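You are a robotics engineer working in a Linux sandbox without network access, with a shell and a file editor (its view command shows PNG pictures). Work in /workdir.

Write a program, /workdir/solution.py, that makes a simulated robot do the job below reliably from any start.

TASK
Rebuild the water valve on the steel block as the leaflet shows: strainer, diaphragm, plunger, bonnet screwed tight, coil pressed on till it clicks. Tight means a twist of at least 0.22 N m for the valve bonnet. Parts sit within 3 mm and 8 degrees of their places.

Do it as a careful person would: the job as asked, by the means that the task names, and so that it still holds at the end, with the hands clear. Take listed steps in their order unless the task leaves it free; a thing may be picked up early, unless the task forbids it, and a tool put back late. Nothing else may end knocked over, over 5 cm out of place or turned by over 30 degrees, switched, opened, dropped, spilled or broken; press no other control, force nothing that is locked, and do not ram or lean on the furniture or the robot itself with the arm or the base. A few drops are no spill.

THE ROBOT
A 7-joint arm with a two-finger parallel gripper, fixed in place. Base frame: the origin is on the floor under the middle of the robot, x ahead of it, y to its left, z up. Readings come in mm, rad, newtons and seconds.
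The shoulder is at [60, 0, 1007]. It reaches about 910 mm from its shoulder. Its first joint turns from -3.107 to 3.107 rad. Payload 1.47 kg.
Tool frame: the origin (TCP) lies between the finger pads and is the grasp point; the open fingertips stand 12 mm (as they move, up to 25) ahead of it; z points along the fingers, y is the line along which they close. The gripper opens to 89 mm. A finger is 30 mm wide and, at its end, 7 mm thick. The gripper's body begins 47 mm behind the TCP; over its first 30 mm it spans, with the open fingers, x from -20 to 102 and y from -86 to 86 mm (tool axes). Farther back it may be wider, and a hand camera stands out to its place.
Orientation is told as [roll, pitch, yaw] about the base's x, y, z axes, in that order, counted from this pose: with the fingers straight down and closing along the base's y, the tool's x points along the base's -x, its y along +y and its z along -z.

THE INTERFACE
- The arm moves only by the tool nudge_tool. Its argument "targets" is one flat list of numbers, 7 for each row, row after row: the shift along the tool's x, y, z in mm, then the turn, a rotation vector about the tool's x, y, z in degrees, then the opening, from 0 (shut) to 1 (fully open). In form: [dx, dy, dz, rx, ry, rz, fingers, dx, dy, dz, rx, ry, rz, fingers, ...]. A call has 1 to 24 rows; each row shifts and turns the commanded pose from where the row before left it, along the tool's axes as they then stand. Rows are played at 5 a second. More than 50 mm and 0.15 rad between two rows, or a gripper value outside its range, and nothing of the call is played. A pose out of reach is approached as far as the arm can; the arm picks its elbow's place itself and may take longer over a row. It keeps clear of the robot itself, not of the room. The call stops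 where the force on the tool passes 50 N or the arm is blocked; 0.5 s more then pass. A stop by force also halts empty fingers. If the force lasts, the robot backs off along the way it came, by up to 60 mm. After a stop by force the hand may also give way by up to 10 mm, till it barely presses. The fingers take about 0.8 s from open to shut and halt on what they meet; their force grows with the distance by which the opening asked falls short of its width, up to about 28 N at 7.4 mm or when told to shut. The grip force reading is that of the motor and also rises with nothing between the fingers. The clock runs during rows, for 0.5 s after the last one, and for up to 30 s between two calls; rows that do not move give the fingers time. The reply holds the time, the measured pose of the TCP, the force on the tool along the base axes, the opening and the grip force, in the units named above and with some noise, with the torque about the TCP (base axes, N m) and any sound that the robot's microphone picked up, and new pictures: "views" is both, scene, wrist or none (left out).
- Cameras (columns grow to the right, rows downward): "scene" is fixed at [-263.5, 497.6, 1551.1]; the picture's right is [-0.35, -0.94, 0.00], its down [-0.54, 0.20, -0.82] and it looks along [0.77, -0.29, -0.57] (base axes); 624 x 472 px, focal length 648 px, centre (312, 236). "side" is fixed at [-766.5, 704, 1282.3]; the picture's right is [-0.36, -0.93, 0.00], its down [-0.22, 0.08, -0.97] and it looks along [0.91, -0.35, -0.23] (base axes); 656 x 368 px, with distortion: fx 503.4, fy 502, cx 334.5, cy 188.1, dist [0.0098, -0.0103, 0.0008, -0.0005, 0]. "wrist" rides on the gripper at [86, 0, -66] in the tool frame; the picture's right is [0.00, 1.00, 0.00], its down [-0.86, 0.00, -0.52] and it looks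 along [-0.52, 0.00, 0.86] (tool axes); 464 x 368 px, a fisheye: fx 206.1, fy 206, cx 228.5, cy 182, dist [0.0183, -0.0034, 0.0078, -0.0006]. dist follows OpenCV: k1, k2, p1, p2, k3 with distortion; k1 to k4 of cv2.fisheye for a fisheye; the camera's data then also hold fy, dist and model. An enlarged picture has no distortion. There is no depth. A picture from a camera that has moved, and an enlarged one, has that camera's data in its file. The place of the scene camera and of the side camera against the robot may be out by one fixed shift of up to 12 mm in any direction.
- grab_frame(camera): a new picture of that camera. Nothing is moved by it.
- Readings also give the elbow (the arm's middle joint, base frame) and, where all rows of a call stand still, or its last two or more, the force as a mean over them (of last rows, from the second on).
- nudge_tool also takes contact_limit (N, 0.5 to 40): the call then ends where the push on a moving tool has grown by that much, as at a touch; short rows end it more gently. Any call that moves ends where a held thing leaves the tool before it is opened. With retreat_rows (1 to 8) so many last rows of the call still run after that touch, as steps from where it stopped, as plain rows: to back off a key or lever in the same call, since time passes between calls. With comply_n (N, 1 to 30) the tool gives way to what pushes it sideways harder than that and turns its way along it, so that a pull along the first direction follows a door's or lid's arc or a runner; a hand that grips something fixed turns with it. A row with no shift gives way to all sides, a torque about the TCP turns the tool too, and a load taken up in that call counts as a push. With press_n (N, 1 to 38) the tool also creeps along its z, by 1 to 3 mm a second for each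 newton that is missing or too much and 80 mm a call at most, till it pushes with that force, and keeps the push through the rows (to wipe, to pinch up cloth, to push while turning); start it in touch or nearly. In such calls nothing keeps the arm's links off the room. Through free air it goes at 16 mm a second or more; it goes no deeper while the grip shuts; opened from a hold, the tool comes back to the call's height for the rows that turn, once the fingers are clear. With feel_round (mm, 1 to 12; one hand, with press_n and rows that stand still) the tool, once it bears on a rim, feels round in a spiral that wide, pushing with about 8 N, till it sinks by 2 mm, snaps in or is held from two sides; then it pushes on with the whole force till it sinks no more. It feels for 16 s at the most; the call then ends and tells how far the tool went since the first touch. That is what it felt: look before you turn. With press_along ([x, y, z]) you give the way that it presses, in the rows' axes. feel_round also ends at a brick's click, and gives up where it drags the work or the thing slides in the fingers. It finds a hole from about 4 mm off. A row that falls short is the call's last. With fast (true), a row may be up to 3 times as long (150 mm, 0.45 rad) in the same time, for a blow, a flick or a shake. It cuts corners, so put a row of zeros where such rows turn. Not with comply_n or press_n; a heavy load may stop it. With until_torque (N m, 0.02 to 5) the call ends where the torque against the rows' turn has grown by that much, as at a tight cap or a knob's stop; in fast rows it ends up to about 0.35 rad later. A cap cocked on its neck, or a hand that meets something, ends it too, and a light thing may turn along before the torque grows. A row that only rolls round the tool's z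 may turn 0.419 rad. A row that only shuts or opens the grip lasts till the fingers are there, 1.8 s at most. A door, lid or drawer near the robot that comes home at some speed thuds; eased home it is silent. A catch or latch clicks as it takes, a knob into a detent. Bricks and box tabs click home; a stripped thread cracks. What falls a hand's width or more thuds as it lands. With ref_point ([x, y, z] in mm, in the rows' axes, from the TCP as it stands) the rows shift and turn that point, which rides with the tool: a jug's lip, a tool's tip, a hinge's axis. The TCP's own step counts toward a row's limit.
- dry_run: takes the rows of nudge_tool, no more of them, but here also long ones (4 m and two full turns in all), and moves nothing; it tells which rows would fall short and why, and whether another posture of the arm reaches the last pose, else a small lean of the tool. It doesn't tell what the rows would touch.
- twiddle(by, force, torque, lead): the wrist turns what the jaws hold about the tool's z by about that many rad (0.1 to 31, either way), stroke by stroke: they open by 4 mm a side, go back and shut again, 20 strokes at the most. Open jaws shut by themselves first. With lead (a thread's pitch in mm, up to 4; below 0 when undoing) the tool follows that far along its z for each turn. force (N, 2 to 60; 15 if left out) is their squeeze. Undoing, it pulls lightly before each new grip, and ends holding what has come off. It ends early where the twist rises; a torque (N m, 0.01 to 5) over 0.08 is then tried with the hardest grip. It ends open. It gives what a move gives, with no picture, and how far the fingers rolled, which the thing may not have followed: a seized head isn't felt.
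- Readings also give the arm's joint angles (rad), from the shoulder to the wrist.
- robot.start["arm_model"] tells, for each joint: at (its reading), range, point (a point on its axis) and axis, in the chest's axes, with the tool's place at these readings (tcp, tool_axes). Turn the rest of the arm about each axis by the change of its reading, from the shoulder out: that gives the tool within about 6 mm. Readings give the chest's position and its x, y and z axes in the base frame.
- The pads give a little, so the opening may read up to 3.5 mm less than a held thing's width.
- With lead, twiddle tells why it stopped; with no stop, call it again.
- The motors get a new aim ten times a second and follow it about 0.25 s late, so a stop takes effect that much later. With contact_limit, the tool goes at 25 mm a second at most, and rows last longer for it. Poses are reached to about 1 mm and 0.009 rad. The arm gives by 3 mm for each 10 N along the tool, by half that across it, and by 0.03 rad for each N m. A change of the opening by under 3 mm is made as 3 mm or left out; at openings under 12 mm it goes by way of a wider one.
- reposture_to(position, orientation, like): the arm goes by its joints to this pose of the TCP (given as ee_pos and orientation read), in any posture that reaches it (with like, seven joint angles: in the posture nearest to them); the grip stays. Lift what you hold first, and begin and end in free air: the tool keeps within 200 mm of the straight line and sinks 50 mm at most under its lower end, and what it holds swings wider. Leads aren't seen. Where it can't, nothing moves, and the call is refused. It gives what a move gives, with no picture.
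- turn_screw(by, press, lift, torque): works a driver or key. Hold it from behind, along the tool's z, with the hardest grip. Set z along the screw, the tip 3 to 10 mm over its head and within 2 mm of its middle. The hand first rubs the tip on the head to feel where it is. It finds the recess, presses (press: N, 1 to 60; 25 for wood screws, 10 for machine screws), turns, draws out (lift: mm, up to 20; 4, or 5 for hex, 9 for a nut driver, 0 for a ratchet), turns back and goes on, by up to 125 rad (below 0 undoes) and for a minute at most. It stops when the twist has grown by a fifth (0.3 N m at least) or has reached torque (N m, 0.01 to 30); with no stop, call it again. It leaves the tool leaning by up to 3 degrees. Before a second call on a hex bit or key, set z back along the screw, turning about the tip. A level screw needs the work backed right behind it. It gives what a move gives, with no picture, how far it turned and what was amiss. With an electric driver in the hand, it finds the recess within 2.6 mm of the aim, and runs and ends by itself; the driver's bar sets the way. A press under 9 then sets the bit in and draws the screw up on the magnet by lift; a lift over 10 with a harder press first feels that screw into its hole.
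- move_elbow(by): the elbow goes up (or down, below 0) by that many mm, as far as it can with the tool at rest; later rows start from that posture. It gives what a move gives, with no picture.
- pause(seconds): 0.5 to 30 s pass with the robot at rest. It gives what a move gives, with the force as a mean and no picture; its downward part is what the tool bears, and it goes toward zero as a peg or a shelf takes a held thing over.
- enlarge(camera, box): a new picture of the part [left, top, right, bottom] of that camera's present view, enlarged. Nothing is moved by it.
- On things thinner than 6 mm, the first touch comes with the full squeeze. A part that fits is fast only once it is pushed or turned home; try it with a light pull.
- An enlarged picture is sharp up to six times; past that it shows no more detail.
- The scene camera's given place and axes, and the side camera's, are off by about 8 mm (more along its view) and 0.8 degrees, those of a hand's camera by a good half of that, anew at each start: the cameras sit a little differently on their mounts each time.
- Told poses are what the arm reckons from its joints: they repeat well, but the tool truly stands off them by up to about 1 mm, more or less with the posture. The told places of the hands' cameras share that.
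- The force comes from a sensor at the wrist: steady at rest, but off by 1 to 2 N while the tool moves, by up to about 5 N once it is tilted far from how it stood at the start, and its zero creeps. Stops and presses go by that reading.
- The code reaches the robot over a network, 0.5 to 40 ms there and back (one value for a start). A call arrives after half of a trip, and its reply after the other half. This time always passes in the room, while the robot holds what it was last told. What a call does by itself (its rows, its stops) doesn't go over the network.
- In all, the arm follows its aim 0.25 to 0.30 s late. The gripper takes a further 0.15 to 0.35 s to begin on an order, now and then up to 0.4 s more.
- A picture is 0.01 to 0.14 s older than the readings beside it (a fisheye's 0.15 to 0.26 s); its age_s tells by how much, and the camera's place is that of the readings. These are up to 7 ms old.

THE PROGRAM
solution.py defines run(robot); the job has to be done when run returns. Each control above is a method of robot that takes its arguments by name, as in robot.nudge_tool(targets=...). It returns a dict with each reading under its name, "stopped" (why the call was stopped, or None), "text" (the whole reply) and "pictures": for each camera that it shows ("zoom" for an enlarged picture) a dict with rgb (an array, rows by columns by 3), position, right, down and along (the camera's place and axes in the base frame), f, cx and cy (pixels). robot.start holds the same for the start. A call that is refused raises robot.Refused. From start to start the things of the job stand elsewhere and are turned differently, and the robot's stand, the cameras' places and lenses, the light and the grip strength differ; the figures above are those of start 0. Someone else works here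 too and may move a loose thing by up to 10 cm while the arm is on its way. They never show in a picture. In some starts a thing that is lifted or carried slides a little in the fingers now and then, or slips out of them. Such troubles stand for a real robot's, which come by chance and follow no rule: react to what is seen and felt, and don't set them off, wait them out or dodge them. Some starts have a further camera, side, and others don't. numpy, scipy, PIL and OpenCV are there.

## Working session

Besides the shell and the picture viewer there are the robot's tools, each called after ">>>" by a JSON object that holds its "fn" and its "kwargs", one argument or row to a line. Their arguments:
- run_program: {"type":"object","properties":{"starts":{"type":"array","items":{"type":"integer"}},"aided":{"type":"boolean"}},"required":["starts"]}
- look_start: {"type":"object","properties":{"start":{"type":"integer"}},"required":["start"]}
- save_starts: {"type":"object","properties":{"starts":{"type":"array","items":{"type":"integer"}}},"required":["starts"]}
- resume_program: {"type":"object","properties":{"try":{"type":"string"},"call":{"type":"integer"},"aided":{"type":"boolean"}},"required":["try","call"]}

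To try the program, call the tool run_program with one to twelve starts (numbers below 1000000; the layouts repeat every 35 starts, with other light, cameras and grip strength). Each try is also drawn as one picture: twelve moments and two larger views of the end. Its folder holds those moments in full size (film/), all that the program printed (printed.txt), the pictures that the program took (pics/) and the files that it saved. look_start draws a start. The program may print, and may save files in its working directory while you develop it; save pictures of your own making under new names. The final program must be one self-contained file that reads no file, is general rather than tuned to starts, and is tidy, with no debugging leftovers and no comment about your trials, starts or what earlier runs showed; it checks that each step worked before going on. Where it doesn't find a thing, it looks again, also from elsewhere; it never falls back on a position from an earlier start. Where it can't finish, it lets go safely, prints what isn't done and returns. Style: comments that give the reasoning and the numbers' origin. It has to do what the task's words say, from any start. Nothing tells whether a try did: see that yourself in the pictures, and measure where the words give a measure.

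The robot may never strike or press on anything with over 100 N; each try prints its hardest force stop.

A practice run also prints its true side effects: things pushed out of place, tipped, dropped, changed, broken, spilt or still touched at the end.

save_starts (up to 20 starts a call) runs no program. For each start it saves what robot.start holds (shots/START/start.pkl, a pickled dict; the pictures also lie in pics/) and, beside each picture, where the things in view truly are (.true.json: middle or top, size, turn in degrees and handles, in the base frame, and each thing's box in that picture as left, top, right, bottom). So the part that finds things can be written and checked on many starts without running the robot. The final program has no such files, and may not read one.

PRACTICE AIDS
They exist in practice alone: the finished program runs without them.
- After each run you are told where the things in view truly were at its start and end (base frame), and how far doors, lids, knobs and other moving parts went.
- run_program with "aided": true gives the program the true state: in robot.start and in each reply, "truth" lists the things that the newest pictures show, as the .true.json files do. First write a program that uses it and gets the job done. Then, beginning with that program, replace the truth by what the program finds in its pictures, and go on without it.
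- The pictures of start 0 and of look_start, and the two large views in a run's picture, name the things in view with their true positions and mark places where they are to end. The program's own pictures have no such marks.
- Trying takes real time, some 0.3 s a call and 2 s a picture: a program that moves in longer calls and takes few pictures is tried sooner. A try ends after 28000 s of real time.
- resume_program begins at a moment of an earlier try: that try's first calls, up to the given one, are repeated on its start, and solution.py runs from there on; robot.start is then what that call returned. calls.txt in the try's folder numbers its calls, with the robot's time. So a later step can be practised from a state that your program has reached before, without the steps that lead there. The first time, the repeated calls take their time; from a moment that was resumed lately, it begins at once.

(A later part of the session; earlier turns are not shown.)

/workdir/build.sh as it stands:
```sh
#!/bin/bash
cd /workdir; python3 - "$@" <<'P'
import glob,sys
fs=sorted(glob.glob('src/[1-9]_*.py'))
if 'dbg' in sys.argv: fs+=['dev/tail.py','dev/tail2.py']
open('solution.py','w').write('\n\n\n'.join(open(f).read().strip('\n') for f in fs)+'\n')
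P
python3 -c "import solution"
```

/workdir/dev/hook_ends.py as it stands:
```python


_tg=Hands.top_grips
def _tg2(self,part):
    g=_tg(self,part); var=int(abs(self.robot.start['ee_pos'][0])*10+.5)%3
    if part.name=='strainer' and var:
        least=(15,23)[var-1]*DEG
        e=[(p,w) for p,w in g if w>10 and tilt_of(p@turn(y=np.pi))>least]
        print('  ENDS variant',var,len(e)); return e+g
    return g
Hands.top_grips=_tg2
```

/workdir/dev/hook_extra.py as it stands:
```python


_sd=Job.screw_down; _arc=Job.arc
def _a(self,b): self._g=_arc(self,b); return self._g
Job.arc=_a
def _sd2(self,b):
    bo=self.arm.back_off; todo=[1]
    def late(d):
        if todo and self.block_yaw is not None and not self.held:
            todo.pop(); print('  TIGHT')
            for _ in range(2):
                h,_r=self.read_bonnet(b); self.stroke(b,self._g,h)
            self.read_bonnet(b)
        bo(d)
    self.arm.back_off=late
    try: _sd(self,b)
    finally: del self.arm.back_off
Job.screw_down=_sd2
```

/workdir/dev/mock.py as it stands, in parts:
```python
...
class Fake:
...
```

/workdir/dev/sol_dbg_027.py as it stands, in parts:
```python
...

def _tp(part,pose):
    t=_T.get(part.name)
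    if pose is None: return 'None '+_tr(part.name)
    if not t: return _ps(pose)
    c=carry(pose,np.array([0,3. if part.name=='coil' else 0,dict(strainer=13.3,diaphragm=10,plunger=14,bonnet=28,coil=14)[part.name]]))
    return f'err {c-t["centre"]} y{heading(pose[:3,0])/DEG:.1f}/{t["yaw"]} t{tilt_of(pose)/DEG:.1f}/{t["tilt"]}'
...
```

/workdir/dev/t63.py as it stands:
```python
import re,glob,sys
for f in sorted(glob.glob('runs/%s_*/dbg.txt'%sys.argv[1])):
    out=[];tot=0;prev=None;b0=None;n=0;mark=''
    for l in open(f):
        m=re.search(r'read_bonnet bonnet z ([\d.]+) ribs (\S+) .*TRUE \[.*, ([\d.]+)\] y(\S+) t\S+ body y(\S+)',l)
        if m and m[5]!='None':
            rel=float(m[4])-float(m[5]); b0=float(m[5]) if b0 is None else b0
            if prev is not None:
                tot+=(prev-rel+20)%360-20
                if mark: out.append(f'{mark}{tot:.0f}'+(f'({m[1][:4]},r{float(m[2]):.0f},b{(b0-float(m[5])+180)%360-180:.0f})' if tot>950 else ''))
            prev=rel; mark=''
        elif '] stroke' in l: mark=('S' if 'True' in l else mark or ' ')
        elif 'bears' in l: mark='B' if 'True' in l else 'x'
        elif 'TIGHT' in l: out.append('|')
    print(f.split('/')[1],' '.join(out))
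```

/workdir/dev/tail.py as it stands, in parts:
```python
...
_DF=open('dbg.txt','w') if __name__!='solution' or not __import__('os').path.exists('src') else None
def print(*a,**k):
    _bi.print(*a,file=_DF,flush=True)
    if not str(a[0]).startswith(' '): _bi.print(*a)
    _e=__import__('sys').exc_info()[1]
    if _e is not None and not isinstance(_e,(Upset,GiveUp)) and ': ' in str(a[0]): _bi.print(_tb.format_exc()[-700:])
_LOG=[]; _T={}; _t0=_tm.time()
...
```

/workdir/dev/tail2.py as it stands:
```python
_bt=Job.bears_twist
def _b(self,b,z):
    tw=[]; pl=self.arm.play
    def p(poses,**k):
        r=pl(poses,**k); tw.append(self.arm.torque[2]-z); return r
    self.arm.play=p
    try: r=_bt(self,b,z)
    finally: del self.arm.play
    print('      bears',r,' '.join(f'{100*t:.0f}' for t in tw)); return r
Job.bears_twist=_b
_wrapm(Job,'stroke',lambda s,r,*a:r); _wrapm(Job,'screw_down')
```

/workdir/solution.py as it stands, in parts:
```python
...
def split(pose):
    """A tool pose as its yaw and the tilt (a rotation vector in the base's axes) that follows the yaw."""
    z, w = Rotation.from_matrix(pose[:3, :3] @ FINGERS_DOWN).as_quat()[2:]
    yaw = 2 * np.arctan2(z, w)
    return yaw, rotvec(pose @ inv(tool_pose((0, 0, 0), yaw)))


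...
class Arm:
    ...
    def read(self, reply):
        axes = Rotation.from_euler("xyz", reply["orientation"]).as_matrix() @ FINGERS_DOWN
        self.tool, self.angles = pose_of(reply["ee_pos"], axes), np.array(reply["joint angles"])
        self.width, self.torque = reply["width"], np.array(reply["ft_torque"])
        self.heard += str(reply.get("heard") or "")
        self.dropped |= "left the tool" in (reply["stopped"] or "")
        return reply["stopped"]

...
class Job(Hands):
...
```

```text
    print(f'  [{self.robot.t:.0f}s pic {len(_LOG)} cpu {_tm.process_time()-t:.1f}] {name}',*[x.name for x in a if hasattr(x,'name')],fmt(self,r,*a) if fmt else '')
               ^^^^^^^^^^^^^^^^^^
TypeError: unsupported format string passed to function.__format__

find the valve and the parts: unsupported format string passed to function.__format__
Traceback (most recent call last):
  File "solution.py", line 2053, in rebuild
    step()
    ~~~~^^
  File "solution.py", line 1133, in get_bearings
    self.map_obstacles(pairs)
    ~~~~~~~~~~~~~~~~~~^^^^^^^
  File "solution.py", line 2137, in g
    print(f'  [{self.robot.t:.0f}s pic {len(_LOG)} cpu {_tm.process_time()-t:.1f}] {name}',*[x.name for x in a if hasattr(x,'name')],fmt(self,r,*a) if fmt else '')
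               ^^^^^^^^^^^^^^^^^^
TypeError: unsupported format string passed to function.__format__

find the valve and the parts: unsupported format string passed to function.__format__
Traceback (most recent call last):
  File "solution.py", line 2053, in rebuild
    step()
    ~~~~^^
  File "solution.py", line 1133, in get_bearings
    self.map_obstacles(pairs)
    ~~~~~~~~~~~~~~~~~~^^^^^^^
  File "solution.py", line 2137, in g
    print(f'  [{self.robot.t:.0f}s pic {len(_LOG)} cpu {_tm.process_time()-t:.1f}] {name}',*[x.name for x in a if hasattr(x,'name')],fmt(self,r,*a) if fmt else '')
               ^^^^^^^^^^^^^^^^^^
TypeError: unsupported format string passed to function.__format__

find the valve and the parts: unsupported format string passed to function.__format__
Traceback (most recent call last):
  File "solution.py", line 2053, in rebuild
    step()
    ~~~~^^
  File "solution.py", line 1133, in get_bearings
    self.map_obstacles(pairs)
    ~~~~~~~~~~~~~~~~~~^^^^^^^
  File "solution.py", line 2137, in g
    print(f'  [{self.robot.t:.0f}s pic {len(_LOG)} cpu {_tm.process_time()-t:.1f}] {name}',*[x.name for x in a if hasattr(x,'name')],fmt(self,r,*a) if fmt else '')
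               ^^^^^^^^^^^^^^^^^^
TypeError: unsupported format string passed to function.__format__

Stopped: 10 attempts to find the valve and the parts failed. Not done: find the valve and the parts, fit the strainer, fit the diaphragm, fit the plunger, fit the bonnet, screw the bonnet tight, fit the coil, press the coil home, check the result, take the hand away.

start 104: the program ran to its end; ended at 146 s after 111 calls; force stops 0; side effects: none; picture: runs/042_start104/film.png
truly, at the start (base frame, mm): water valve body middle [728.0, 217.0, 778.0], turned 62.0 degrees; inlet strainer middle [373.0, 91.0, 759.0], turned 137.0 degrees; valve diaphragm middle [497.0, 217.0, 768.0], turned -177.0 degrees; valve plunger middle [420.0, 195.0, 772.0], turned 88.0 degrees; valve bonnet middle [545.0, 157.0, 786.0], turned -177.0 degrees; solenoid coil middle [460.0, 152.0, 772.0], turned -177.0 degrees; valve parts board middle [499.0, 183.0, 757.0], turned -177.0 degrees; water valve leaflet middle [671.0, -51.0, 883.0], turned -176.0 degrees
truly, at the end (base frame, mm): water valve body middle [728.0, 217.0, 778.0], turned 62.0 degrees; inlet strainer middle [373.0, 91.0, 759.0], turned 137.0 degrees; valve diaphragm middle [497.0, 217.0, 768.0], turned -177.0 degrees; valve plunger middle [420.0, 195.0, 772.0], turned 88.0 degrees; valve bonnet middle [545.0, 157.0, 786.0], turned -177.0 degrees; solenoid coil middle [460.0, 152.0, 772.0], turned -177.0 degrees; valve parts board middle [499.0, 183.0, 757.0], turned -177.0 degrees; water valve leaflet middle [671.0, -51.0, 883.0], turned -176.0 degrees
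 step()
    ~~~~^^
  File "solution.py", line 1133, in get_bearings
    self.map_obstacles(pairs)
    ~~~~~~~~~~~~~~~~~~^^^^^^^
  File "solution.py", line 2137, in g
    print(f'  [{self.robot.t:.0f}s pic {len(_LOG)} cpu {_tm.process_time()-t:.1f}] {name}',*[x.name for x in a if hasattr(x,'name')],fmt(self,r,*a) if fmt else '')
               ^^^^^^^^^^^^^^^^^^
TypeError: unsupported format string passed to function.__format__

find the valve and the parts: unsupported format string passed to function.__format__
Traceback (most recent call last):
  File "solution.py", line 2053, in rebuild
    step()
    ~~~~^^
  File "solution.py", line 1133, in get_bearings
    self.map_obstacles(pairs)
    ~~~~~~~~~~~~~~~~~~^^^^^^^
  File "solution.py", line 2137, in g
    print(f'  [{self.robot.t:.0f}s pic {len(_LOG)} cpu {_tm.process_time()-t:.1f}] {name}',*[x.name for x in a if hasattr(x,'name')],fmt(self,r,*a) if fmt else '')
               ^^^^^^^^^^^^^^^^^^
TypeError: unsupported format string passed to function.__format__

find the valve and the parts: unsupported format string passed to function.__format__
Traceback (most recent call last):
  File "solution.py", line 2053, in rebuild
    step()
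    ~~~~^^
  File "solution.py", line 1133, in get_bearings
    self.map_obstacles(pairs)
    ~~~~~~~~~~~~~~~~~~^^^^^^^
  File "solution.py", line 2137, in g
    print(f'  [{self.robot.t:.0f}s pic {len(_LOG)} cpu {_tm.process_time()-t:.1f}] {name}',*[x.name for x in a if hasattr(x,'name')],fmt(self,r,*a) if fmt else '')
               ^^^^^^^^^^^^^^^^^^
TypeError: unsupported format string passed to function.__format__

find the valve and the parts: unsupported format string passed to function.__format__
Traceback (most recent call last):
  File "solution.py", line 2053, in rebuild
    step()
    ~~~~^^
  File "solution.py", line 1133, in get_bearings
    self.map_obstacles(pairs)
    ~~~~~~~~~~~~~~~~~~^^^^^^^
  File "solution.py", line 2137, in g
    print(f'  [{self.robot.t:.0f}s pic {len(_LOG)} cpu {_tm.process_time()-t:.1f}] {name}',*[x.name for x in a if hasattr(x,'name')],fmt(self,r,*a) if fmt else '')
               ^^^^^^^^^^^^^^^^^^
TypeError: unsupported format string passed to function.__format__

Stopped: 10 attempts to find the valve and the parts failed. Not done: find the valve and the parts, fit the strainer, fit the diaphragm, fit the plunger, fit the bonnet, screw the bonnet tight, fit the coil, press the coil home, check the result, take the hand away.

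start 108: the program ran to its end; ended at 142 s after 111 calls; force stops 0; side effects: none; picture: runs/042_start108/film.png
truly, at the start (base frame, mm): water valve body middle [721.0, 209.0, 778.0], turned 137.0 degrees; inlet strainer middle [539.0, 317.0, 759.0], turned 1.0 degrees; valve diaphragm middle [491.0, 273.0, 768.0], turned -25.0 degrees; valve plunger middle [418.0, 237.0, 772.0], turned 79.0 degrees; valve bonnet middle [511.0, 193.0, 781.0], turned -13.0 degrees; solenoid coil middle [430.0, 189.0, 772.0], turned -27.0 degrees; valve parts board middle [488.0, 226.0, 757.0], turned 171.0 degrees
truly, at the end (base frame, mm): water valve body middle [721.0, 209.0, 778.0], turned 137.0 degrees; inlet strainer middle [539.0, 317.0, 759.0], turned 1.0 degrees; valve diaphragm middle [491.0, 273.0, 768.0], turned -25.0 degrees; valve plunger middle [418.0, 237.0, 772.0], turned 79.0 degrees; valve bonnet middle [511.0, 193.0, 781.0], turned -13.0 degrees; solenoid coil middle [430.0, 189.0, 772.0], turned -27.0 degrees; valve parts board middle [488.0, 226.0, 757.0], turned 171.0 degrees; water valve leaflet middle [693.0, -10.0, 883.0], turned 179.0 degrees
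 step()
    ~~~~^^
  File "solution.py", line 1133, in get_bearings
    self.map_obstacles(pairs)
    ~~~~~~~~~~~~~~~~~~^^^^^^^
  File "solution.py", line 2137, in g
    print(f'  [{self.robot.t:.0f}s pic {len(_LOG)} cpu {_tm.process_time()-t:.1f}] {name}',*[x.name for x in a if hasattr(x,'name')],fmt(self,r,*a) if fmt else '')
               ^^^^^^^^^^^^^^^^^^
TypeError: unsupported format string passed to function.__format__

find the valve and the parts: unsupported format string passed to function.__format__
Traceback (most recent call last):
  File "solution.py", line 2053, in rebuild
    step()
    ~~~~^^
  File "solution.py", line 1133, in get_bearings
    self.map_obstacles(pairs)
    ~~~~~~~~~~~~~~~~~~^^^^^^^
  File "solution.py", line 2137, in g
    print(f'  [{self.robot.t:.0f}s pic {len(_LOG)} cpu {_tm.process_time()-t:.1f}] {name}',*[x.name for x in a if hasattr(x,'name')],fmt(self,r,*a) if fmt else '')
               ^^^^^^^^^^^^^^^^^^
TypeError: unsupported format string passed to function.__format__

find the valve and the parts: unsupported format string passed to function.__format__
Traceback (most recent call last):
  File "solution.py", line 2053, in rebuild
    step()
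    ~~~~^^
  File "solution.py", line 1133, in get_bearings
    self.map_obstacles(pairs)
    ~~~~~~~~~~~~~~~~~~^^^^^^^
  File "solution.py", line 2137, in g
    print(f'  [{self.robot.t:.0f}s pic {len(_LOG)} cpu {_tm.process_time()-t:.1f}] {name}',*[x.name for x in a if hasattr(x,'name')],fmt(self,r,*a) if fmt else '')
               ^^^^^^^^^^^^^^^^^^
TypeError: unsupported format string passed to function.__format__

find the valve and the parts: unsupported format string passed to function.__format__
Traceback (most recent call last):
  File "solution.py", line 2053, in rebuild
    step()
    ~~~~^^
  File "solution.py", line 1133, in get_bearings
    self.map_obstacles(pairs)
    ~~~~~~~~~~~~~~~~~~^^^^^^^
  File "solution.py", line 2137, in g
    print(f'  [{self.robot.t:.0f}s pic {len(_LOG)} cpu {_tm.process_time()-t:.1f}] {name}',*[x.name for x in a if hasattr(x,'name')],fmt(self,r,*a) if fmt else '')
               ^^^^^^^^^^^^^^^^^^
TypeError: unsupported format string passed to function.__format__

Stopped: 10 attempts to find the valve and the parts failed. Not done: find the valve and the parts, fit the strainer, fit the diaphragm, fit the plunger, fit the bonnet, screw the bonnet tight, fit the coil, press the coil home, check the result, take the hand away.
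```

```bash
cd /workdir && tail -n 12 dev/tail.py | cut -c1-170; grep -n "def run" dev/tail.py dev/tail2.py; ls runs/041_start1
```

```text
    def g(self,*a,**k):
        t=_tm.process_time(); r=f(self,*a,**k)
        print(f'  [{self.robot.t:.0f}s pic {len(_LOG)} cpu {_tm.process_time()-t:.1f}] {name}',*[x.name for x in a if hasattr(x,'name')],fmt(self,r,*a) if fmt else '')
        return r
    setattr(cls,name,g)
def _ps(p): return 'None' if p is None else f'{p[:3,3]} y{heading(p[:3,0])/DEG:.1f} t{tilt_of(p)/DEG:.1f}'
def _tr(n):
    t=_T.get(n); return '' if not t else f'TRUE {t["centre"]} y{t.get("yaw")} t{t.get("tilt")}'
_wrapm(Bench,'locate_board',lambda s,r:_ps(s.board.pose)+_tr('board'))
_wrapm(Bench,'map_obstacles',lambda s,r,*a:(f'{_ps(s.leaflet.pose@shift((s.leaflet.solids[0].low[0]+s.leaflet.solids[0].high[0])/2))} w{(s.leaflet.solids[0].high-s.leafle
_wrapm(Bench,'find_body',lambda s,r,*a:_ps(r)+_tr('body'))
_wrapm(Bench,'calibrate',lambda s,r:_ps(s.body.pose)+f' mend {s.arm.mend[:3,3]} {rotvec(s.arm.mend)/DEG}')
calls.txt
dbg.txt
film
film.png
log.pkl
pics
printed.txt
solution.py
twist.pkl
```

```bash
cd /workdir && cp dev/tail2.py /tmp/new_tail2.py && python3 - <<'P'
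s=open('runs/041_start1/solution.py').read()
old=s[s.index('def _tp(part,pose)'):s.index('_bt=Job.bears_twist')]
open('dev/tail2.py','w').write(old+open('/tmp/new_tail2.py').read())
t=open('dev/tail.py').read()
t=t.replace("    if not str(a[0]).startswith(' '): _bi.print(*a)\n","    if not str(a[0]).startswith(' ') and _SEEN.count(a[0])<2: _SEEN.append(a[0]); _bi.print(*a)\n")
t=t.replace("and ': ' in str(a[0]): _bi.print(_tb.format_exc()[-700:])","and ': ' in str(a[0]): _bi.print(_tb.format_exc()[-900:],file=_DF,flush=True)")
t=t.replace("def print(*a,**k):","_SEEN=[]\ndef print(*a,**k):")
open('dev/tail.py','w').write(t)
P
rm -rf runs/042_*/log.pkl runs/042_*/pics
cat > dev/smoke.py <<'P'
# runs the present /workdir/solution.py (with its debug tail and hooks) on the mock
import os,sys; os.chdir('/tmp')
src=open('/workdir/dev/mock.py').read().split("if __name__")[0]
exec(src); G={'__name__':'x'}; exec(open('/workdir/solution.py').read(),G)
f=Fake(22); J=G['Job']; rb=J.read_bonnet; J.read_bonnet=lambda s,b:(rb(s,b)[0],0.)
f.start['truth']=[dict(v,name=k) for k,v in LAY[22].items()]
G['Bench'].map_obstacles=lambda s,p:None
G['run'](f); print(f.t,[p.name for p in f.seated])
P
./build.sh dbg && cat dev/hook_extra.py dev/hook_ends.py >> solution.py && timeout 500 python3 dev/smoke.py 2>&1 | tail -15 | cut -c1-200; grep -E "stroke|TIGHT|ENDS|bears" /tmp/dbg.txt | cut -c1-150 | tail -14
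```

```text
The valve is rebuilt.
real 48.516844034194946 robot 389.29999999998904
389.29999999998904 ['strainer', 'diaphragm', 'plunger', 'bonnet', 'coil']
  [244s pic 69 cpu 0.3] stroke bonnet False
      bears True 50 50 50 50 50 50 50 50 50 50 50 50 50 50 50 50 50 50 50
  [282s pic 77 cpu 0.9] stroke bonnet False
      bears True 50 50 50 50 50 50 50 50 50 50 50 50 50 50 50 50 50 50 50 50 50 50 50 50
  [291s pic 87 cpu 0.6] stroke bonnet True
      bears True 50 50 50 50 50 50 50 50 50 50 50 50 50 50 50 50 50 50 50 50 50 50 50 50
  [300s pic 97 cpu 0.7] stroke bonnet True
      bears True 50 50 50 50 50 50 50 50 50 50 50 50 50 50 50 50 50 50 50 50 50 50 50 50
  [309s pic 107 cpu 0.6] stroke bonnet True
  TIGHT
      bears True 50 50 50 50 50 50 50 50 50 50 50 50 50 50 50 50 50 50 50 50 50 50 50 50
  [318s pic 119 cpu 0.7] stroke bonnet True
      bears True 50 50 50 50 50 50 50 50 50 50 50 50 50 50 50 50 50 50 50 50 50 50 50 50
  [327s pic 129 cpu 0.7] stroke bonnet True
```

>>> {"fn": "run_program", "kwargs": {
  "starts": [1,2,4,10,28,30,60,72,85,99,104,108],
  "aided": true
}}

```text
start 1: the program ran to its end; ended at 635 s after 534 calls; force stops 0; side effects: none; picture: runs/043_start1/film.png
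truly, at the start (base frame, mm): water valve body middle [729.0, 97.0, 778.0], turned -161.0 degrees; inlet strainer middle [554.0, 133.0, 771.0], turned 171.0 degrees; valve diaphragm middle [418.0, 172.0, 768.0], turned -26.0 degrees; valve plunger middle [404.0, 131.0, 772.0], turned -61.0 degrees; valve bonnet middle [528.0, 75.0, 786.0], turned 171.0 degrees; solenoid coil middle [443.0, 87.0, 772.0], turned 171.0 degrees; valve parts board middle [487.0, 110.0, 757.0], turned 171.0 degrees
truly, at the end (base frame, mm): water valve body middle [724.0, 98.0, 778.0], turned -167.0 degrees; inlet strainer middle [765.0, 108.0, 805.0], turned -167.0 degrees; valve diaphragm middle [705.0, 94.0, 804.0], turned -33.0 degrees; valve plunger middle [706.0, 94.0, 821.0], turned -71.0 degrees; valve bonnet middle [705.0, 94.0, 821.0], turned 73.0 degrees; solenoid coil middle [706.0, 91.0, 830.0], turned -167.0 degrees; water valve leaflet middle [699.0, -126.0, 883.0], turned -176.0 degrees; valve parts board middle [488.0, 110.0, 757.0], turned 171.0 degrees; dish sponge middle [769.0, -336.0, 766.0]; lemon peel middle [535.0, -340.0, 763.0], turned 90.0 degrees; scrap saucer middle [510.0, -340.0, 760.0], turned 0.0 degrees
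The valve is rebuilt.
real 822.6384963989258 robot 635.2

start 2: the program ran to its end; ended at 631 s after 524 calls; force stops 0; side effects: none; picture: runs/043_start2/film.png
truly, at the start (base frame, mm): water valve body middle [614.0, 325.0, 778.0], turned 103.0 degrees; inlet strainer middle [540.0, -11.0, 763.0], turned -176.0 degrees; valve diaphragm middle [611.0, 79.0, 768.0], turned -92.0 degrees; valve plunger middle [610.0, 19.0, 772.0], turned -92.0 degrees; valve bonnet middle [674.0, 122.0, 786.0], turned -92.0 degrees; solenoid coil middle [646.0, 5.0, 772.0], turned 5.0 degrees
truly, at the end (base frame, mm): water valve body middle [613.0, 325.0, 778.0], turned 102.0 degrees; inlet strainer middle [622.0, 284.0, 805.0], turned 105.0 degrees; valve diaphragm middle [608.0, 345.0, 804.0], turned -89.0 degrees; valve plunger middle [608.0, 345.0, 821.0], turned -91.0 degrees; valve bonnet middle [609.0, 345.0, 821.0], turned 178.0 degrees; solenoid coil middle [606.0, 344.0, 830.0], turned 102.0 degrees; valve parts board middle [645.0, 78.0, 757.0], turned -92.0 degrees; water valve leaflet middle [875.0, 277.0, 883.0], turned -87.0 degrees
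truly, parts that move: pizza box left lid wing turns from 90 (shut) to 0 (open) degrees: 0 at the start, 0 to 0 on the way, 0 at the end; pizza box lid flap turns from 90 (shut) to 0 (open) degrees: 0 at the start, 0 to 0 on the way, 0 at the end; pizza box lid turns from 90 (shut) to 0 (open) degrees: 0 at the start, 0 to 0 on the way, 0 at the end
The valve is rebuilt.
real 844.2695555686951 robot 630.7

start 4: the program ran to its end; ended at 794 s after 636 calls; force stops 0; side effects: none; picture: runs/043_start4/film.png
truly, at the start (base frame, mm): water valve body middle [678.0, 272.0, 778.0], turned -163.0 degrees; inlet strainer middle [509.0, 339.0, 771.0], turned 176.0 degrees; valve diaphragm middle [447.0, 344.0, 768.0], turned 176.0 degrees; valve plunger middle [361.0, 272.0, 772.0], turned -85.0 degrees; valve bonnet middle [487.0, 279.0, 786.0], turned 176.0 degrees; solenoid coil middle [402.0, 285.0, 772.0], turned 176.0 degrees; carrot top middle [447.0, -168.0, 762.0], turned -150.0 degrees; scrap saucer middle [460.0, -190.0, 760.0], turned 0.0 degrees; celery stub middle [448.0, -210.0, 762.0], turned -30.0 degrees; lemon peel middle [485.0, -190.0, 763.0], turned 90.0 degrees; water valve leaflet middle [717.0, 40.0, 883.0], turned 170.0 degrees
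truly, at the end (base frame, mm): water valve body middle [671.0, 274.0, 778.0], turned -172.0 degrees; inlet strainer middle [713.0, 280.0, 805.0], turned 9.0 degrees; valve diaphragm middle [652.0, 271.0, 804.0], turned 160.0 degrees; valve plunger middle [652.0, 272.0, 821.0], turned -96.0 degrees; valve bonnet middle [652.0, 271.0, 822.0], turned 36.0 degrees; solenoid coil middle [652.0, 268.0, 831.0], turned -172.0 degrees; valve parts board middle [444.0, 310.0, 757.0], turned 176.0 degrees; water valve leaflet middle [717.0, 40.0, 883.0], turned 170.0 degrees
truly, parts that move: pizza box left lid wing turns from 90 (shut) to 0 (open) degrees: 0 at the start, 0 to 0 on the way, 0 at the end; pizza box lid flap turns from 90 (shut) to 0 (open) degrees: 0 at the start, 0 to 0 on the way, 0 at the end; pizza box lid turns from 90 (shut) to 0 (open) degrees: 0 at the start, 0 to 0 on the way, 0 at the end
fit the coil: the move was stopped (stopped in row 4: the held thing left the tool; the commanded pose is now the measured one)
fit the coil: the move was stopped (stopped in row 5: the held thing left the tool; the commanded pose is now the measured one)
fit the coil: the move was stopped (stopped in row 4: the held thing left the tool; the commanded pose is now the measured one)
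fit the coil: the coil does not sit right
The valve is rebuilt.
real 1049.6931352615356 robot 793.7

start 10: the program ran to its end; ended at 643 s after 576 calls; force stops 0; side effects: none; picture: runs/043_start10/film.png
truly, at the start (base frame, mm): water valve body middle [705.0, 280.0, 778.0], turned -86.0 degrees; inlet strainer middle [386.0, 266.0, 763.0], turned -123.0 degrees; valve diaphragm middle [495.0, 265.0, 768.0], turned -18.0 degrees; valve plunger middle [456.0, 261.0, 772.0], turned -61.0 degrees; valve bonnet middle [547.0, 209.0, 786.0], turned 175.0 degrees; solenoid coil middle [449.0, 197.0, 772.0], turned 57.0 degrees; water valve leaflet middle [668.0, -33.0, 883.0], turned 176.0 degrees; carrot top middle [497.0, -218.0, 762.0], turned -150.0 degrees; scrap saucer middle [510.0, -240.0, 760.0], turned 0.0 degrees; lemon peel middle [535.0, -240.0, 763.0], turned 90.0 degrees; celery stub middle [498.0, -260.0, 762.0], turned -30.0 degrees; valve parts board middle [504.0, 240.0, 757.0], turned 175.0 degrees
truly, at the end (base frame, mm): water valve body middle [702.0, 280.0, 778.0], turned -92.0 degrees; inlet strainer middle [703.0, 322.0, 805.0], turned -94.0 degrees; valve diaphragm middle [701.0, 260.0, 804.0], turned -31.0 degrees; valve plunger middle [701.0, 260.0, 821.0], turned -77.0 degrees; valve bonnet middle [701.0, 260.0, 821.0], turned 93.0 degrees; solenoid coil middle [704.0, 260.0, 830.0], turned -91.0 degrees; valve parts board middle [504.0, 240.0, 757.0], turned 175.0 degrees; water valve leaflet middle [668.0, -33.0, 883.0], turned 176.0 degrees; dirty plate middle [765.0, 120.0, 516.0], turned 40.0 degrees
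truly, parts that move: pizza box lid flap turns from 90 (shut) to 0 (open) degrees: 0 at the start, 0 to 0 on the way, 0 at the end; pizza box left lid wing turns from 90 (shut) to 0 (open) degrees: 0 at the start, 0 to 0 on the way, 0 at the end
The valve is rebuilt.
real 874.9190866947174 robot 643.5

start 28: the program ran to its end; ended at 770 s after 631 calls; force stops 0; side effects: none; picture: runs/043_start28/film.png
truly, at the start (base frame, mm): water valve body middle [691.0, 311.0, 778.0], turned -82.0 degrees; inlet strainer middle [475.0, 149.0, 759.0], turned 20.0 degrees; valve diaphragm middle [531.0, 306.0, 768.0], turned -99.0 degrees; valve plunger middle [403.0, 312.0, 772.0], turned -158.0 degrees; valve bonnet middle [533.0, 250.0, 786.0], turned -178.0 degrees; solenoid coil middle [470.0, 296.0, 772.0], turned 62.0 degrees; valve parts board middle [487.0, 277.0, 757.0], turned -178.0 degrees; water valve leaflet middle [704.0, 38.0, 883.0], turned -179.0 degrees
truly, at the end (base frame, mm): water valve body middle [683.0, 315.0, 778.0], turned -91.0 degrees; inlet strainer middle [683.0, 357.0, 805.0], turned -92.0 degrees; valve diaphragm middle [682.0, 295.0, 803.0], turned -115.0 degrees; valve plunger middle [682.0, 295.0, 820.0], turned -169.0 degrees; valve bonnet middle [682.0, 295.0, 821.0], turned -16.0 degrees; solenoid coil middle [685.0, 295.0, 830.0], turned -91.0 degrees; water valve leaflet middle [704.0, 38.0, 883.0], turned -179.0 degrees; valve parts board middle [487.0, 277.0, 757.0], turned -178.0 degrees; carrot top middle [497.0, -168.0, 762.0], turned -150.0 degrees; lemon peel middle [535.0, -190.0, 763.0], turned 90.0 degrees
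truly, parts that move: pizza box left back ear turns from 90 (shut) to 0 (open) degrees: 0 at the start, 0 to 0 on the way, 0 at the end; pizza box left lid wing turns from 90 (shut) to 0 (open) degrees: 0 at the start, 0 to 0 on the way, 0 at the end; pizza box lid flap turns from 90 (shut) to 0 (open) degrees: 0 at the start, 0 to 0 on the way, 0 at the end; pizza box lid turns from 90 (shut) to 0 (open) degrees: 0 at the start, 0 to 0 on the way, 0 at the end
MOVED [66] strainer [475.0, 149.0, 759.0] -> [448.0, 68.0, 759.0] t90 tcp [472.7, 150.6, 803.3]
fit the strainer: the strainer is not where it was
fit the strainer: the strainer is not as it was in the fingers
The valve is rebuilt.
real 962.1454367637634 robot 770.0

start 30: the program ran to its end; ended at 613 s after 471 calls; force stops 0; side effects: none; picture: runs/043_start30/film.png
truly, at the start (base frame, mm): water valve body middle [713.0, 294.0, 778.0], turned -179.0 degrees; inlet strainer middle [563.0, 246.0, 771.0], turned -179.0 degrees; valve diaphragm middle [501.0, 245.0, 768.0], turned -179.0 degrees; valve plunger middle [533.0, 249.0, 772.0], turned -8.0 degrees; valve bonnet middle [547.0, 184.0, 786.0], turned -179.0 degrees; solenoid coil middle [462.0, 182.0, 772.0], turned -179.0 degrees; valve parts board middle [501.0, 211.0, 757.0], turned -179.0 degrees
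truly, at the end (base frame, mm): water valve body middle [711.0, 292.0, 778.0], turned 174.0 degrees; inlet strainer middle [752.0, 288.0, 805.0], turned -6.0 degrees; valve diaphragm middle [691.0, 294.0, 804.0], turned 177.0 degrees; valve plunger middle [691.0, 294.0, 821.0], turned -16.0 degrees; valve bonnet middle [691.0, 294.0, 821.0], turned 165.0 degrees; solenoid coil middle [691.0, 291.0, 830.0], turned 174.0 degrees; valve parts board middle [501.0, 211.0, 757.0], turned -179.0 degrees; water valve leaflet middle [691.0, 10.0, 883.0], turned 175.0 degrees
truly, parts that move: pizza box left lid wing turns from 90 (shut) to 0 (open) degrees: 0 at the start, 0 to 0 on the way, 0 at the end; pizza box lid flap turns from 90 (shut) to 0 (open) degrees: 0 at the start, 0 to 0 on the way, 0 at the end
MOVED [165] bonnet [547.0, 184.0, 786.0] -> [478.0, 231.0, 786.0] t0 tcp [528.6, 247.3, 848.0]
The valve is rebuilt.
real 829.7034153938293 robot 612.6

start 60: the program ran to its end; ended at 790 s after 577 calls; force stops 0; side effects: none; picture: runs/043_start60/film.png
truly, at the start (base frame, mm): water valve body middle [311.0, 561.0, 778.0], turned 74.0 degrees; inlet strainer middle [339.0, 407.0, 771.0], turned -96.0 degrees; valve diaphragm middle [333.0, 357.0, 768.0], turned -50.0 degrees; valve plunger middle [344.0, 314.0, 772.0], turned -32.0 degrees; valve bonnet middle [403.0, 363.0, 781.0], turned -137.0 degrees; solenoid coil middle [340.0, 262.0, 773.0], turned -126.0 degrees
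truly, at the end (base frame, mm): water valve body middle [309.0, 559.0, 778.0], turned 62.0 degrees; inlet strainer middle [289.0, 522.0, 805.0], turned -118.0 degrees; valve diaphragm middle [318.0, 577.0, 804.0], turned -73.0 degrees; valve plunger middle [318.0, 577.0, 821.0], turned -52.0 degrees; valve bonnet middle [318.0, 577.0, 821.0], turned 13.0 degrees; solenoid coil middle [316.0, 578.0, 830.0], turned 61.0 degrees; valve parts board middle [366.0, 341.0, 757.0], turned -96.0 degrees; water valve leaflet middle [619.0, 524.0, 883.0], turned -86.0 degrees
truly, parts that move: pizza box lid flap turns from 90 (shut) to 0 (open) degrees: 0 at the start, 0 to 0 on the way, 0 at the end
MOVED [85] bonnet [403.0, 363.0, 781.0] -> [399.0, 365.0, 781.0] t90 tcp [326.7, 407.2, 800.0]
MOVED [87] bonnet [399.0, 365.0, 781.0] -> [391.0, 370.0, 781.0] t90 tcp [326.9, 407.0, 817.5]
MOVED [89] bonnet [392.0, 370.0, 781.0] -> [409.0, 346.0, 775.0] t114 tcp [327.0, 407.6, 860.5]
The valve is rebuilt.
real 978.5036902427673 robot 789.9

start 72: the program ran to its end; ended at 599 s after 488 calls; force stops 0; side effects: none; picture: runs/043_start72/film.png
truly, at the start (base frame, mm): water valve body middle [614.0, 325.0, 778.0], turned 103.0 degrees; inlet strainer middle [540.0, -11.0, 763.0], turned -176.0 degrees; valve diaphragm middle [611.0, 79.0, 768.0], turned -92.0 degrees; valve plunger middle [610.0, 19.0, 772.0], turned -92.0 degrees; valve bonnet middle [674.0, 122.0, 786.0], turned -92.0 degrees; solenoid coil middle [646.0, 5.0, 772.0], turned 5.0 degrees; valve parts board middle [645.0, 78.0, 757.0], turned -92.0 degrees
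truly, at the end (base frame, mm): water valve body middle [609.0, 324.0, 778.0], turned 90.0 degrees; inlet strainer middle [609.0, 282.0, 805.0], turned 92.0 degrees; valve diaphragm middle [609.0, 344.0, 803.0], turned -99.0 degrees; valve plunger middle [609.0, 344.0, 821.0], turned -100.0 degrees; valve bonnet middle [609.0, 344.0, 821.0], turned 66.0 degrees; solenoid coil middle [606.0, 344.0, 830.0], turned 91.0 degrees; water valve leaflet middle [875.0, 277.0, 883.0], turned -87.0 degrees; valve parts board middle [645.0, 78.0, 757.0], turned -92.0 degrees
truly, parts that move: pizza box left lid wing turns from 90 (shut) to 0 (open) degrees: 0 at the start, 0 to 0 on the way, 0 at the end
The valve is rebuilt.
real 768.907701253891 robot 598.9

start 85: the program ran to its end; ended at 807 s after 631 calls; force stops 0; side effects: none; picture: runs/043_start85/film.png
truly, at the start (base frame, mm): water valve body middle [629.0, 255.0, 778.0], turned 65.0 degrees; inlet strainer middle [466.0, 352.0, 771.0], turned -72.0 degrees; valve diaphragm middle [396.0, 331.0, 768.0], turned -74.0 degrees; valve plunger middle [335.0, 260.0, 772.0], turned -63.0 degrees; valve bonnet middle [457.0, 275.0, 781.0], turned -9.0 degrees; solenoid coil middle [342.0, 305.0, 772.0], turned -157.0 degrees; valve parts board middle [413.0, 316.0, 757.0], turned -166.0 degrees; water valve leaflet middle [619.0, 32.0, 883.0], turned -179.0 degrees
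truly, at the end (base frame, mm): water valve body middle [689.0, 263.0, 778.0], turned 60.0 degrees; inlet strainer middle [667.0, 226.0, 805.0], turned -120.0 degrees; valve diaphragm middle [699.0, 280.0, 804.0], turned -78.0 degrees; valve plunger middle [699.0, 281.0, 821.0], turned -63.0 degrees; valve bonnet middle [698.0, 280.0, 821.0], turned 86.0 degrees; solenoid coil middle [696.0, 282.0, 830.0], turned 60.0 degrees; water valve leaflet middle [619.0, 32.0, 883.0], turned -179.0 degrees; valve parts board middle [413.0, 316.0, 757.0], turned -166.0 degrees; dirty plate middle [665.0, 170.0, 516.0], turned 40.0 degrees; spray bottle trigger middle [900.0, -153.0, 975.0], turned to -0.0 degrees (shut 0.0, open 20.0)
truly, parts that move: pizza box lid turns from 90 (shut) to 0 (open) degrees: 0 at the start, 0 to 0 on the way, 0 at the end; pizza box lid flap turns from 90 (shut) to 0 (open) degrees: 0 at the start, 0 to 0 on the way, 0 at the end; pizza box left lid wing turns from 90 (shut) to 0 (open) degrees: 0 at the start, 0 to 0 on the way, 0 at the end; pizza box right lid wing turns from 90 (shut) to 0 (open) degrees: 0 at the start, 0 to 0 on the way, 0 at the end; spray bottle trigger turns from 0 (shut) to 20 (open) degrees: -0 at the start, -0 to -0 on the way, -0 at the end
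MOVED [40] body [629.0, 255.0, 778.0] -> [694.0, 257.0, 778.0] t0 tcp [549.4, 226.5, 878.5]
find the valve and the parts: the valve is not where it was
MOVED [182] bonnet [457.0, 274.0, 781.0] -> [458.0, 284.0, 781.0] t90 tcp [394.5, 335.1, 812.8]
MOVED [428] wing [578.0, 171.0, 401.0] -> [812.0, 171.0, 401.0] tNone tcp [701.0, 275.0, 824.6]
MOVED [546] wing [812.0, 171.0, 401.0] -> [578.0, 171.0, 401.0] tNone tcp [699.7, 275.5, 820.9]
MOVED [574] wing [578.0, 171.0, 401.0] -> [812.0, 171.0, 401.0] tNone tcp [700.9, 276.3, 823.2]
fit the coil: the coil does not sit right
The valve is rebuilt.
real 1015.3506050109863 robot 806.8

start 99: the program ran to its end; ended at 556 s after 438 calls; force stops 0; side effects: none; picture: runs/043_start99/film.png
truly, at the start (base frame, mm): water valve body middle [708.0, 206.0, 778.0], turned 129.0 degrees; inlet strainer middle [554.0, 236.0, 771.0], turned 172.0 degrees; valve diaphragm middle [492.0, 245.0, 768.0], turned 172.0 degrees; valve plunger middle [395.0, 169.0, 772.0], turned 164.0 degrees; valve bonnet middle [528.0, 177.0, 786.0], turned 172.0 degrees; solenoid coil middle [464.0, 199.0, 772.0], turned 105.0 degrees; valve parts board middle [487.0, 212.0, 757.0], turned 172.0 degrees; water valve leaflet middle [676.0, -16.0, 883.0], turned -179.0 degrees
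truly, at the end (base frame, mm): water valve body middle [700.0, 209.0, 778.0], turned 114.0 degrees; inlet strainer middle [716.0, 171.0, 805.0], turned 116.0 degrees; valve diaphragm middle [692.0, 228.0, 803.0], turned 149.0 degrees; valve plunger middle [692.0, 228.0, 820.0], turned 137.0 degrees; valve bonnet middle [692.0, 228.0, 821.0], turned 25.0 degrees; solenoid coil middle [689.0, 226.0, 830.0], turned 113.0 degrees; water valve leaflet middle [676.0, -16.0, 883.0], turned -179.0 degrees; valve parts board middle [487.0, 212.0, 757.0], turned 172.0 degrees; carrot top middle [497.0, -218.0, 762.0], turned -150.0 degrees; lemon peel middle [535.0, -240.0, 763.0], turned 90.0 degrees; scrap saucer middle [510.0, -240.0, 760.0], turned 0.0 degrees; dirty plate middle [771.0, 116.0, 516.0], turned 39.0 degrees; celery stub middle [498.0, -260.0, 762.0], turned -30.0 degrees
truly, parts that move: pizza box left lid wing turns from 90 (shut) to 0 (open) degrees: 0 at the start, 0 to 0 on the way, 0 at the end; pizza box lid turns from 90 (shut) to 0 (open) degrees: 0 at the start, 0 to 0 on the way, 0 at the end; pizza box lid flap turns from 90 (shut) to 0 (open) degrees: 0 at the start, 0 to 0 on the way, 0 at the end
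MOVED [111] coil [464.0, 199.0, 772.0] -> [435.0, 227.0, 772.0] t0 tcp [490.3, 248.3, 814.1]
The valve is rebuilt.
real 725.9053411483765 robot 556.2

start 104: the program ran to its end; ended at 1484 s after 1111 calls; force stops 0; side effects: wv coil on the floor; picture: runs/043_start104/film.png
truly, at the start (base frame, mm): water valve body middle [728.0, 217.0, 778.0], turned 62.0 degrees; inlet strainer middle [373.0, 91.0, 759.0], turned 137.0 degrees; valve diaphragm middle [497.0, 217.0, 768.0], turned -177.0 degrees; valve plunger middle [420.0, 195.0, 772.0], turned 88.0 degrees; valve bonnet middle [545.0, 157.0, 786.0], turned -177.0 degrees; solenoid coil middle [460.0, 152.0, 772.0], turned -177.0 degrees; valve parts board middle [499.0, 183.0, 757.0], turned -177.0 degrees; water valve leaflet middle [671.0, -51.0, 883.0], turned -176.0 degrees
truly, at the end (base frame, mm): water valve body middle [777.0, 172.0, 778.0], turned 54.0 degrees; inlet strainer middle [753.0, 138.0, 805.0], turned 56.0 degrees; valve diaphragm middle [789.0, 189.0, 804.0], turned -179.0 degrees; valve plunger middle [789.0, 189.0, 821.0], turned 14.0 degrees; valve bonnet middle [788.0, 189.0, 822.0], turned 5.0 degrees; solenoid coil middle [1104.0, 1368.0, 15.0], turned -161.0 degrees; valve parts board middle [499.0, 183.0, 757.0], turned -177.0 degrees; water valve leaflet middle [677.0, -46.0, 883.0], turned -176.0 degrees
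truly, parts that move: pizza box lid flap turns from 90 (shut) to 0 (open) degrees: 0 at the start, 0 to 0 on the way, 0 at the end
MOVED [40] body [728.0, 217.0, 778.0] -> [798.0, 177.0, 778.0] t0 tcp [641.2, 159.4, 864.2]
find the valve and the parts: the valve is not where it was
MOVED [174] leaflet [671.0, -51.0, 883.0] -> [677.0, -46.0, 883.0] t0 tcp [623.1, 155.3, 846.2]
fit the plunger: the move was stopped (stopped in row 13: the held thing left the tool; the commanded pose is now the measured one)
fit the bonnet: the move was stopped (stopped in row 5: the held thing left the tool; the commanded pose is now the measured one)
fit the coil: the move was stopped (stopped in row 24: the held thing left the tool; the commanded pose is now the measured one)
fit the coil: the coil is nowhere to be seen
fit the coil: the coil is nowhere to be seen
Stopped: 10 attempts to fit the coil failed. Not done: fit the coil, press the coil home, check the result, take the hand away.
real 1775.4075541496277 robot 1483.6

start 108: the program ran to its end; ended at 704 s after 543 calls; force stops 0; side effects: none; picture: runs/043_start108/film.png
truly, at the start (base frame, mm): water valve body middle [721.0, 209.0, 778.0], turned 137.0 degrees; inlet strainer middle [539.0, 317.0, 759.0], turned 1.0 degrees; valve diaphragm middle [491.0, 273.0, 768.0], turned -25.0 degrees; valve plunger middle [418.0, 237.0, 772.0], turned 79.0 degrees; valve bonnet middle [511.0, 193.0, 781.0], turned -13.0 degrees; solenoid coil middle [430.0, 189.0, 772.0], turned -27.0 degrees; valve parts board middle [488.0, 226.0, 757.0], turned 171.0 degrees
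truly, at the end (base frame, mm): water valve body middle [719.0, 211.0, 778.0], turned 133.0 degrees; inlet strainer middle [748.0, 181.0, 805.0], turned -46.0 degrees; valve diaphragm middle [705.0, 226.0, 804.0], turned -34.0 degrees; valve plunger middle [704.0, 226.0, 821.0], turned 70.0 degrees; valve bonnet middle [705.0, 226.0, 821.0], turned -74.0 degrees; solenoid coil middle [703.0, 224.0, 830.0], turned 134.0 degrees; water valve leaflet middle [693.0, -10.0, 883.0], turned 179.0 degrees; valve parts board middle [488.0, 226.0, 757.0], turned 171.0 degrees; carrot top middle [497.0, -218.0, 762.0], turned -150.0 degrees; lemon peel middle [535.0, -240.0, 763.0], turned 90.0 degrees; scrap saucer middle [510.0, -240.0, 760.0], turned 0.0 degrees
truly, parts that move: pizza box lid turns from 90 (shut) to 0 (open) degrees: 0 at the start, 0 to 0 on the way, 0 at the end; pizza box lid flap turns from 90 (shut) to 0 (open) degrees: 0 at the start, 0 to 0 on the way, 0 at the end
MOVED [176] bonnet [512.0, 195.0, 781.0] -> [534.0, 240.0, 781.0] t90 tcp [490.9, 269.1, 813.1]
The valve is rebuilt.
real 934.6870701313019 robot 703.8
```

```bash
cd /workdir; python3 dev/t63.py 043 | sed 's/  */ /g'; grep -h ENDS runs/043_*/dbg.txt | tr '\n' ';'
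```

```text
043_start1 295 589 884 x1134(43.6,r-7,b1) S1165(43.2,r-2,b1) S1166(43.6,r-2,b1) S1166(43.4,r-3,b6) S1166(43.7,r-3,b6) | S1166(43.7,r-4,b6) S1166(43.7,r-4,b6)
043_start10 294 590 886 B1105(43.4,r3,b2) S1152(43.6,r-8,b3) S1166(43.2,r-4,b3) S1165(43.4,r-4,b5) S1166(42.8,r-4,b5) S1166(43.3,r-4,b5) | S1166(43.4,r-4,b5) S1166(43.4,r-4,b6)
043_start104 106 212 318 423 530 633 740 843 950 1054(43.6,r-7,b0) x1160(43.6,r-5,b0) S1172(43.7,r-1,b2) S1179(43.4,r-6,b3) S1221(43.7,r2,b4) S1221(43.6,r1,b6) S1221(43.7,r2,b6) S1221(43.9,r2,b7) | S1221(43.7,r2,b8) S1221(43.7,r3,b10)
043_start108 295 590 884 x1146(43.6,r1,b0) S1165(43.5,r-1,b0) S1165(43.8,r-1,b2) S1166(43.7,r-0,b3) | S1165(43.5,r-0,b4) S1165(43.4,r-1,b4)
043_start2 295 590 885 x1142(43.8,r7,b0) S1165(43.7,r1,b1) S1165(43.5,r4,b1) S1165(42.9,r1,b1) S1165(43.6,r2,b1) | S1165(43.8,r3,b1) S1165(43.4,r-2,b1)
043_start28 296 590 885 1181(43.8,r6,b0) S1201(43.8,r4,b2) B1264(43.8,r-4,b2) S1264(43.4,r-4,b4) S1264(43.7,r-5,b4) S1263(43.5,r-4,b6) | S1263(42.4,r-5,b6) S1264(43.8,r-4,b9)
043_start30 295 590 885 B1167(43.5,r-0,b0) S1166(43.6,r1,b1) S1167(43.7,r0,b1) S1166(43.7,r-0,b2) | S1166(43.6,r-0,b2) S1167(43.2,r1,b7)
043_start4 296 591 886 1175(43.8,r-7,b0) S1177(43.6,r8,b4) B1202(43.6,r2,b4) S1202(43.8,r2,b5) S1202(43.7,r1,b5) S1202(43.7,r2,b6) | S1201(43.9,r2,b7) S1202(43.9,r2,b9)
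043_start60 295 591 886 x1134(43.7,r2,b0) B1166(43.5,r5,b0) S1166(43.6,r5,b1) S1166(43.8,r5,b2) S1166(43.7,r5,b7) | S1166(43.8,r5,b7) S1166(43.5,r5,b12)
043_start72 295 590 885 1179(43.5,r-2,b0) S1184(43.5,r-7,b4) B1258(43.7,r6,b4) S1258(43.8,r7,b7) S1258(43.7,r9,b10) S1258(43.7,r6,b10) | S1259(43.9,r5,b11) S1258(43.8,r7,b13)
043_start85 295 589 884 B1165(43.3,r-8,b1) S1165(43.4,r-8,b1) x1208(43.3,r4,b1) S1212(43.5,r0,b3) S1212(43.4,r-0,b3) S1212(43.2,r-1,b5) | S1212(43.4,r-0,b6) S1212(43.2,r-0,b9)
043_start99 294 589 884 x1177(43.4,r1,b0) S1181(43.5,r-5,b4) S1182(43.3,r-5,b7) S1221(43.4,r-7,b7) S1221(43.2,r-7,b12) | S1221(43.4,r-8,b13) x1221(43.3,r-8,b16)
  ENDS variant 1 8;  ENDS variant 2 3;  ENDS variant 1 8;  ENDS variant 1 8;  ENDS variant 1 6;  ENDS variant 1 8;  ENDS variant 1 8;  ENDS variant 2 4;  ENDS variant 1 8;  ENDS variant 1 8;  ENDS variant 2 4;  ENDS variant 2 4;
```

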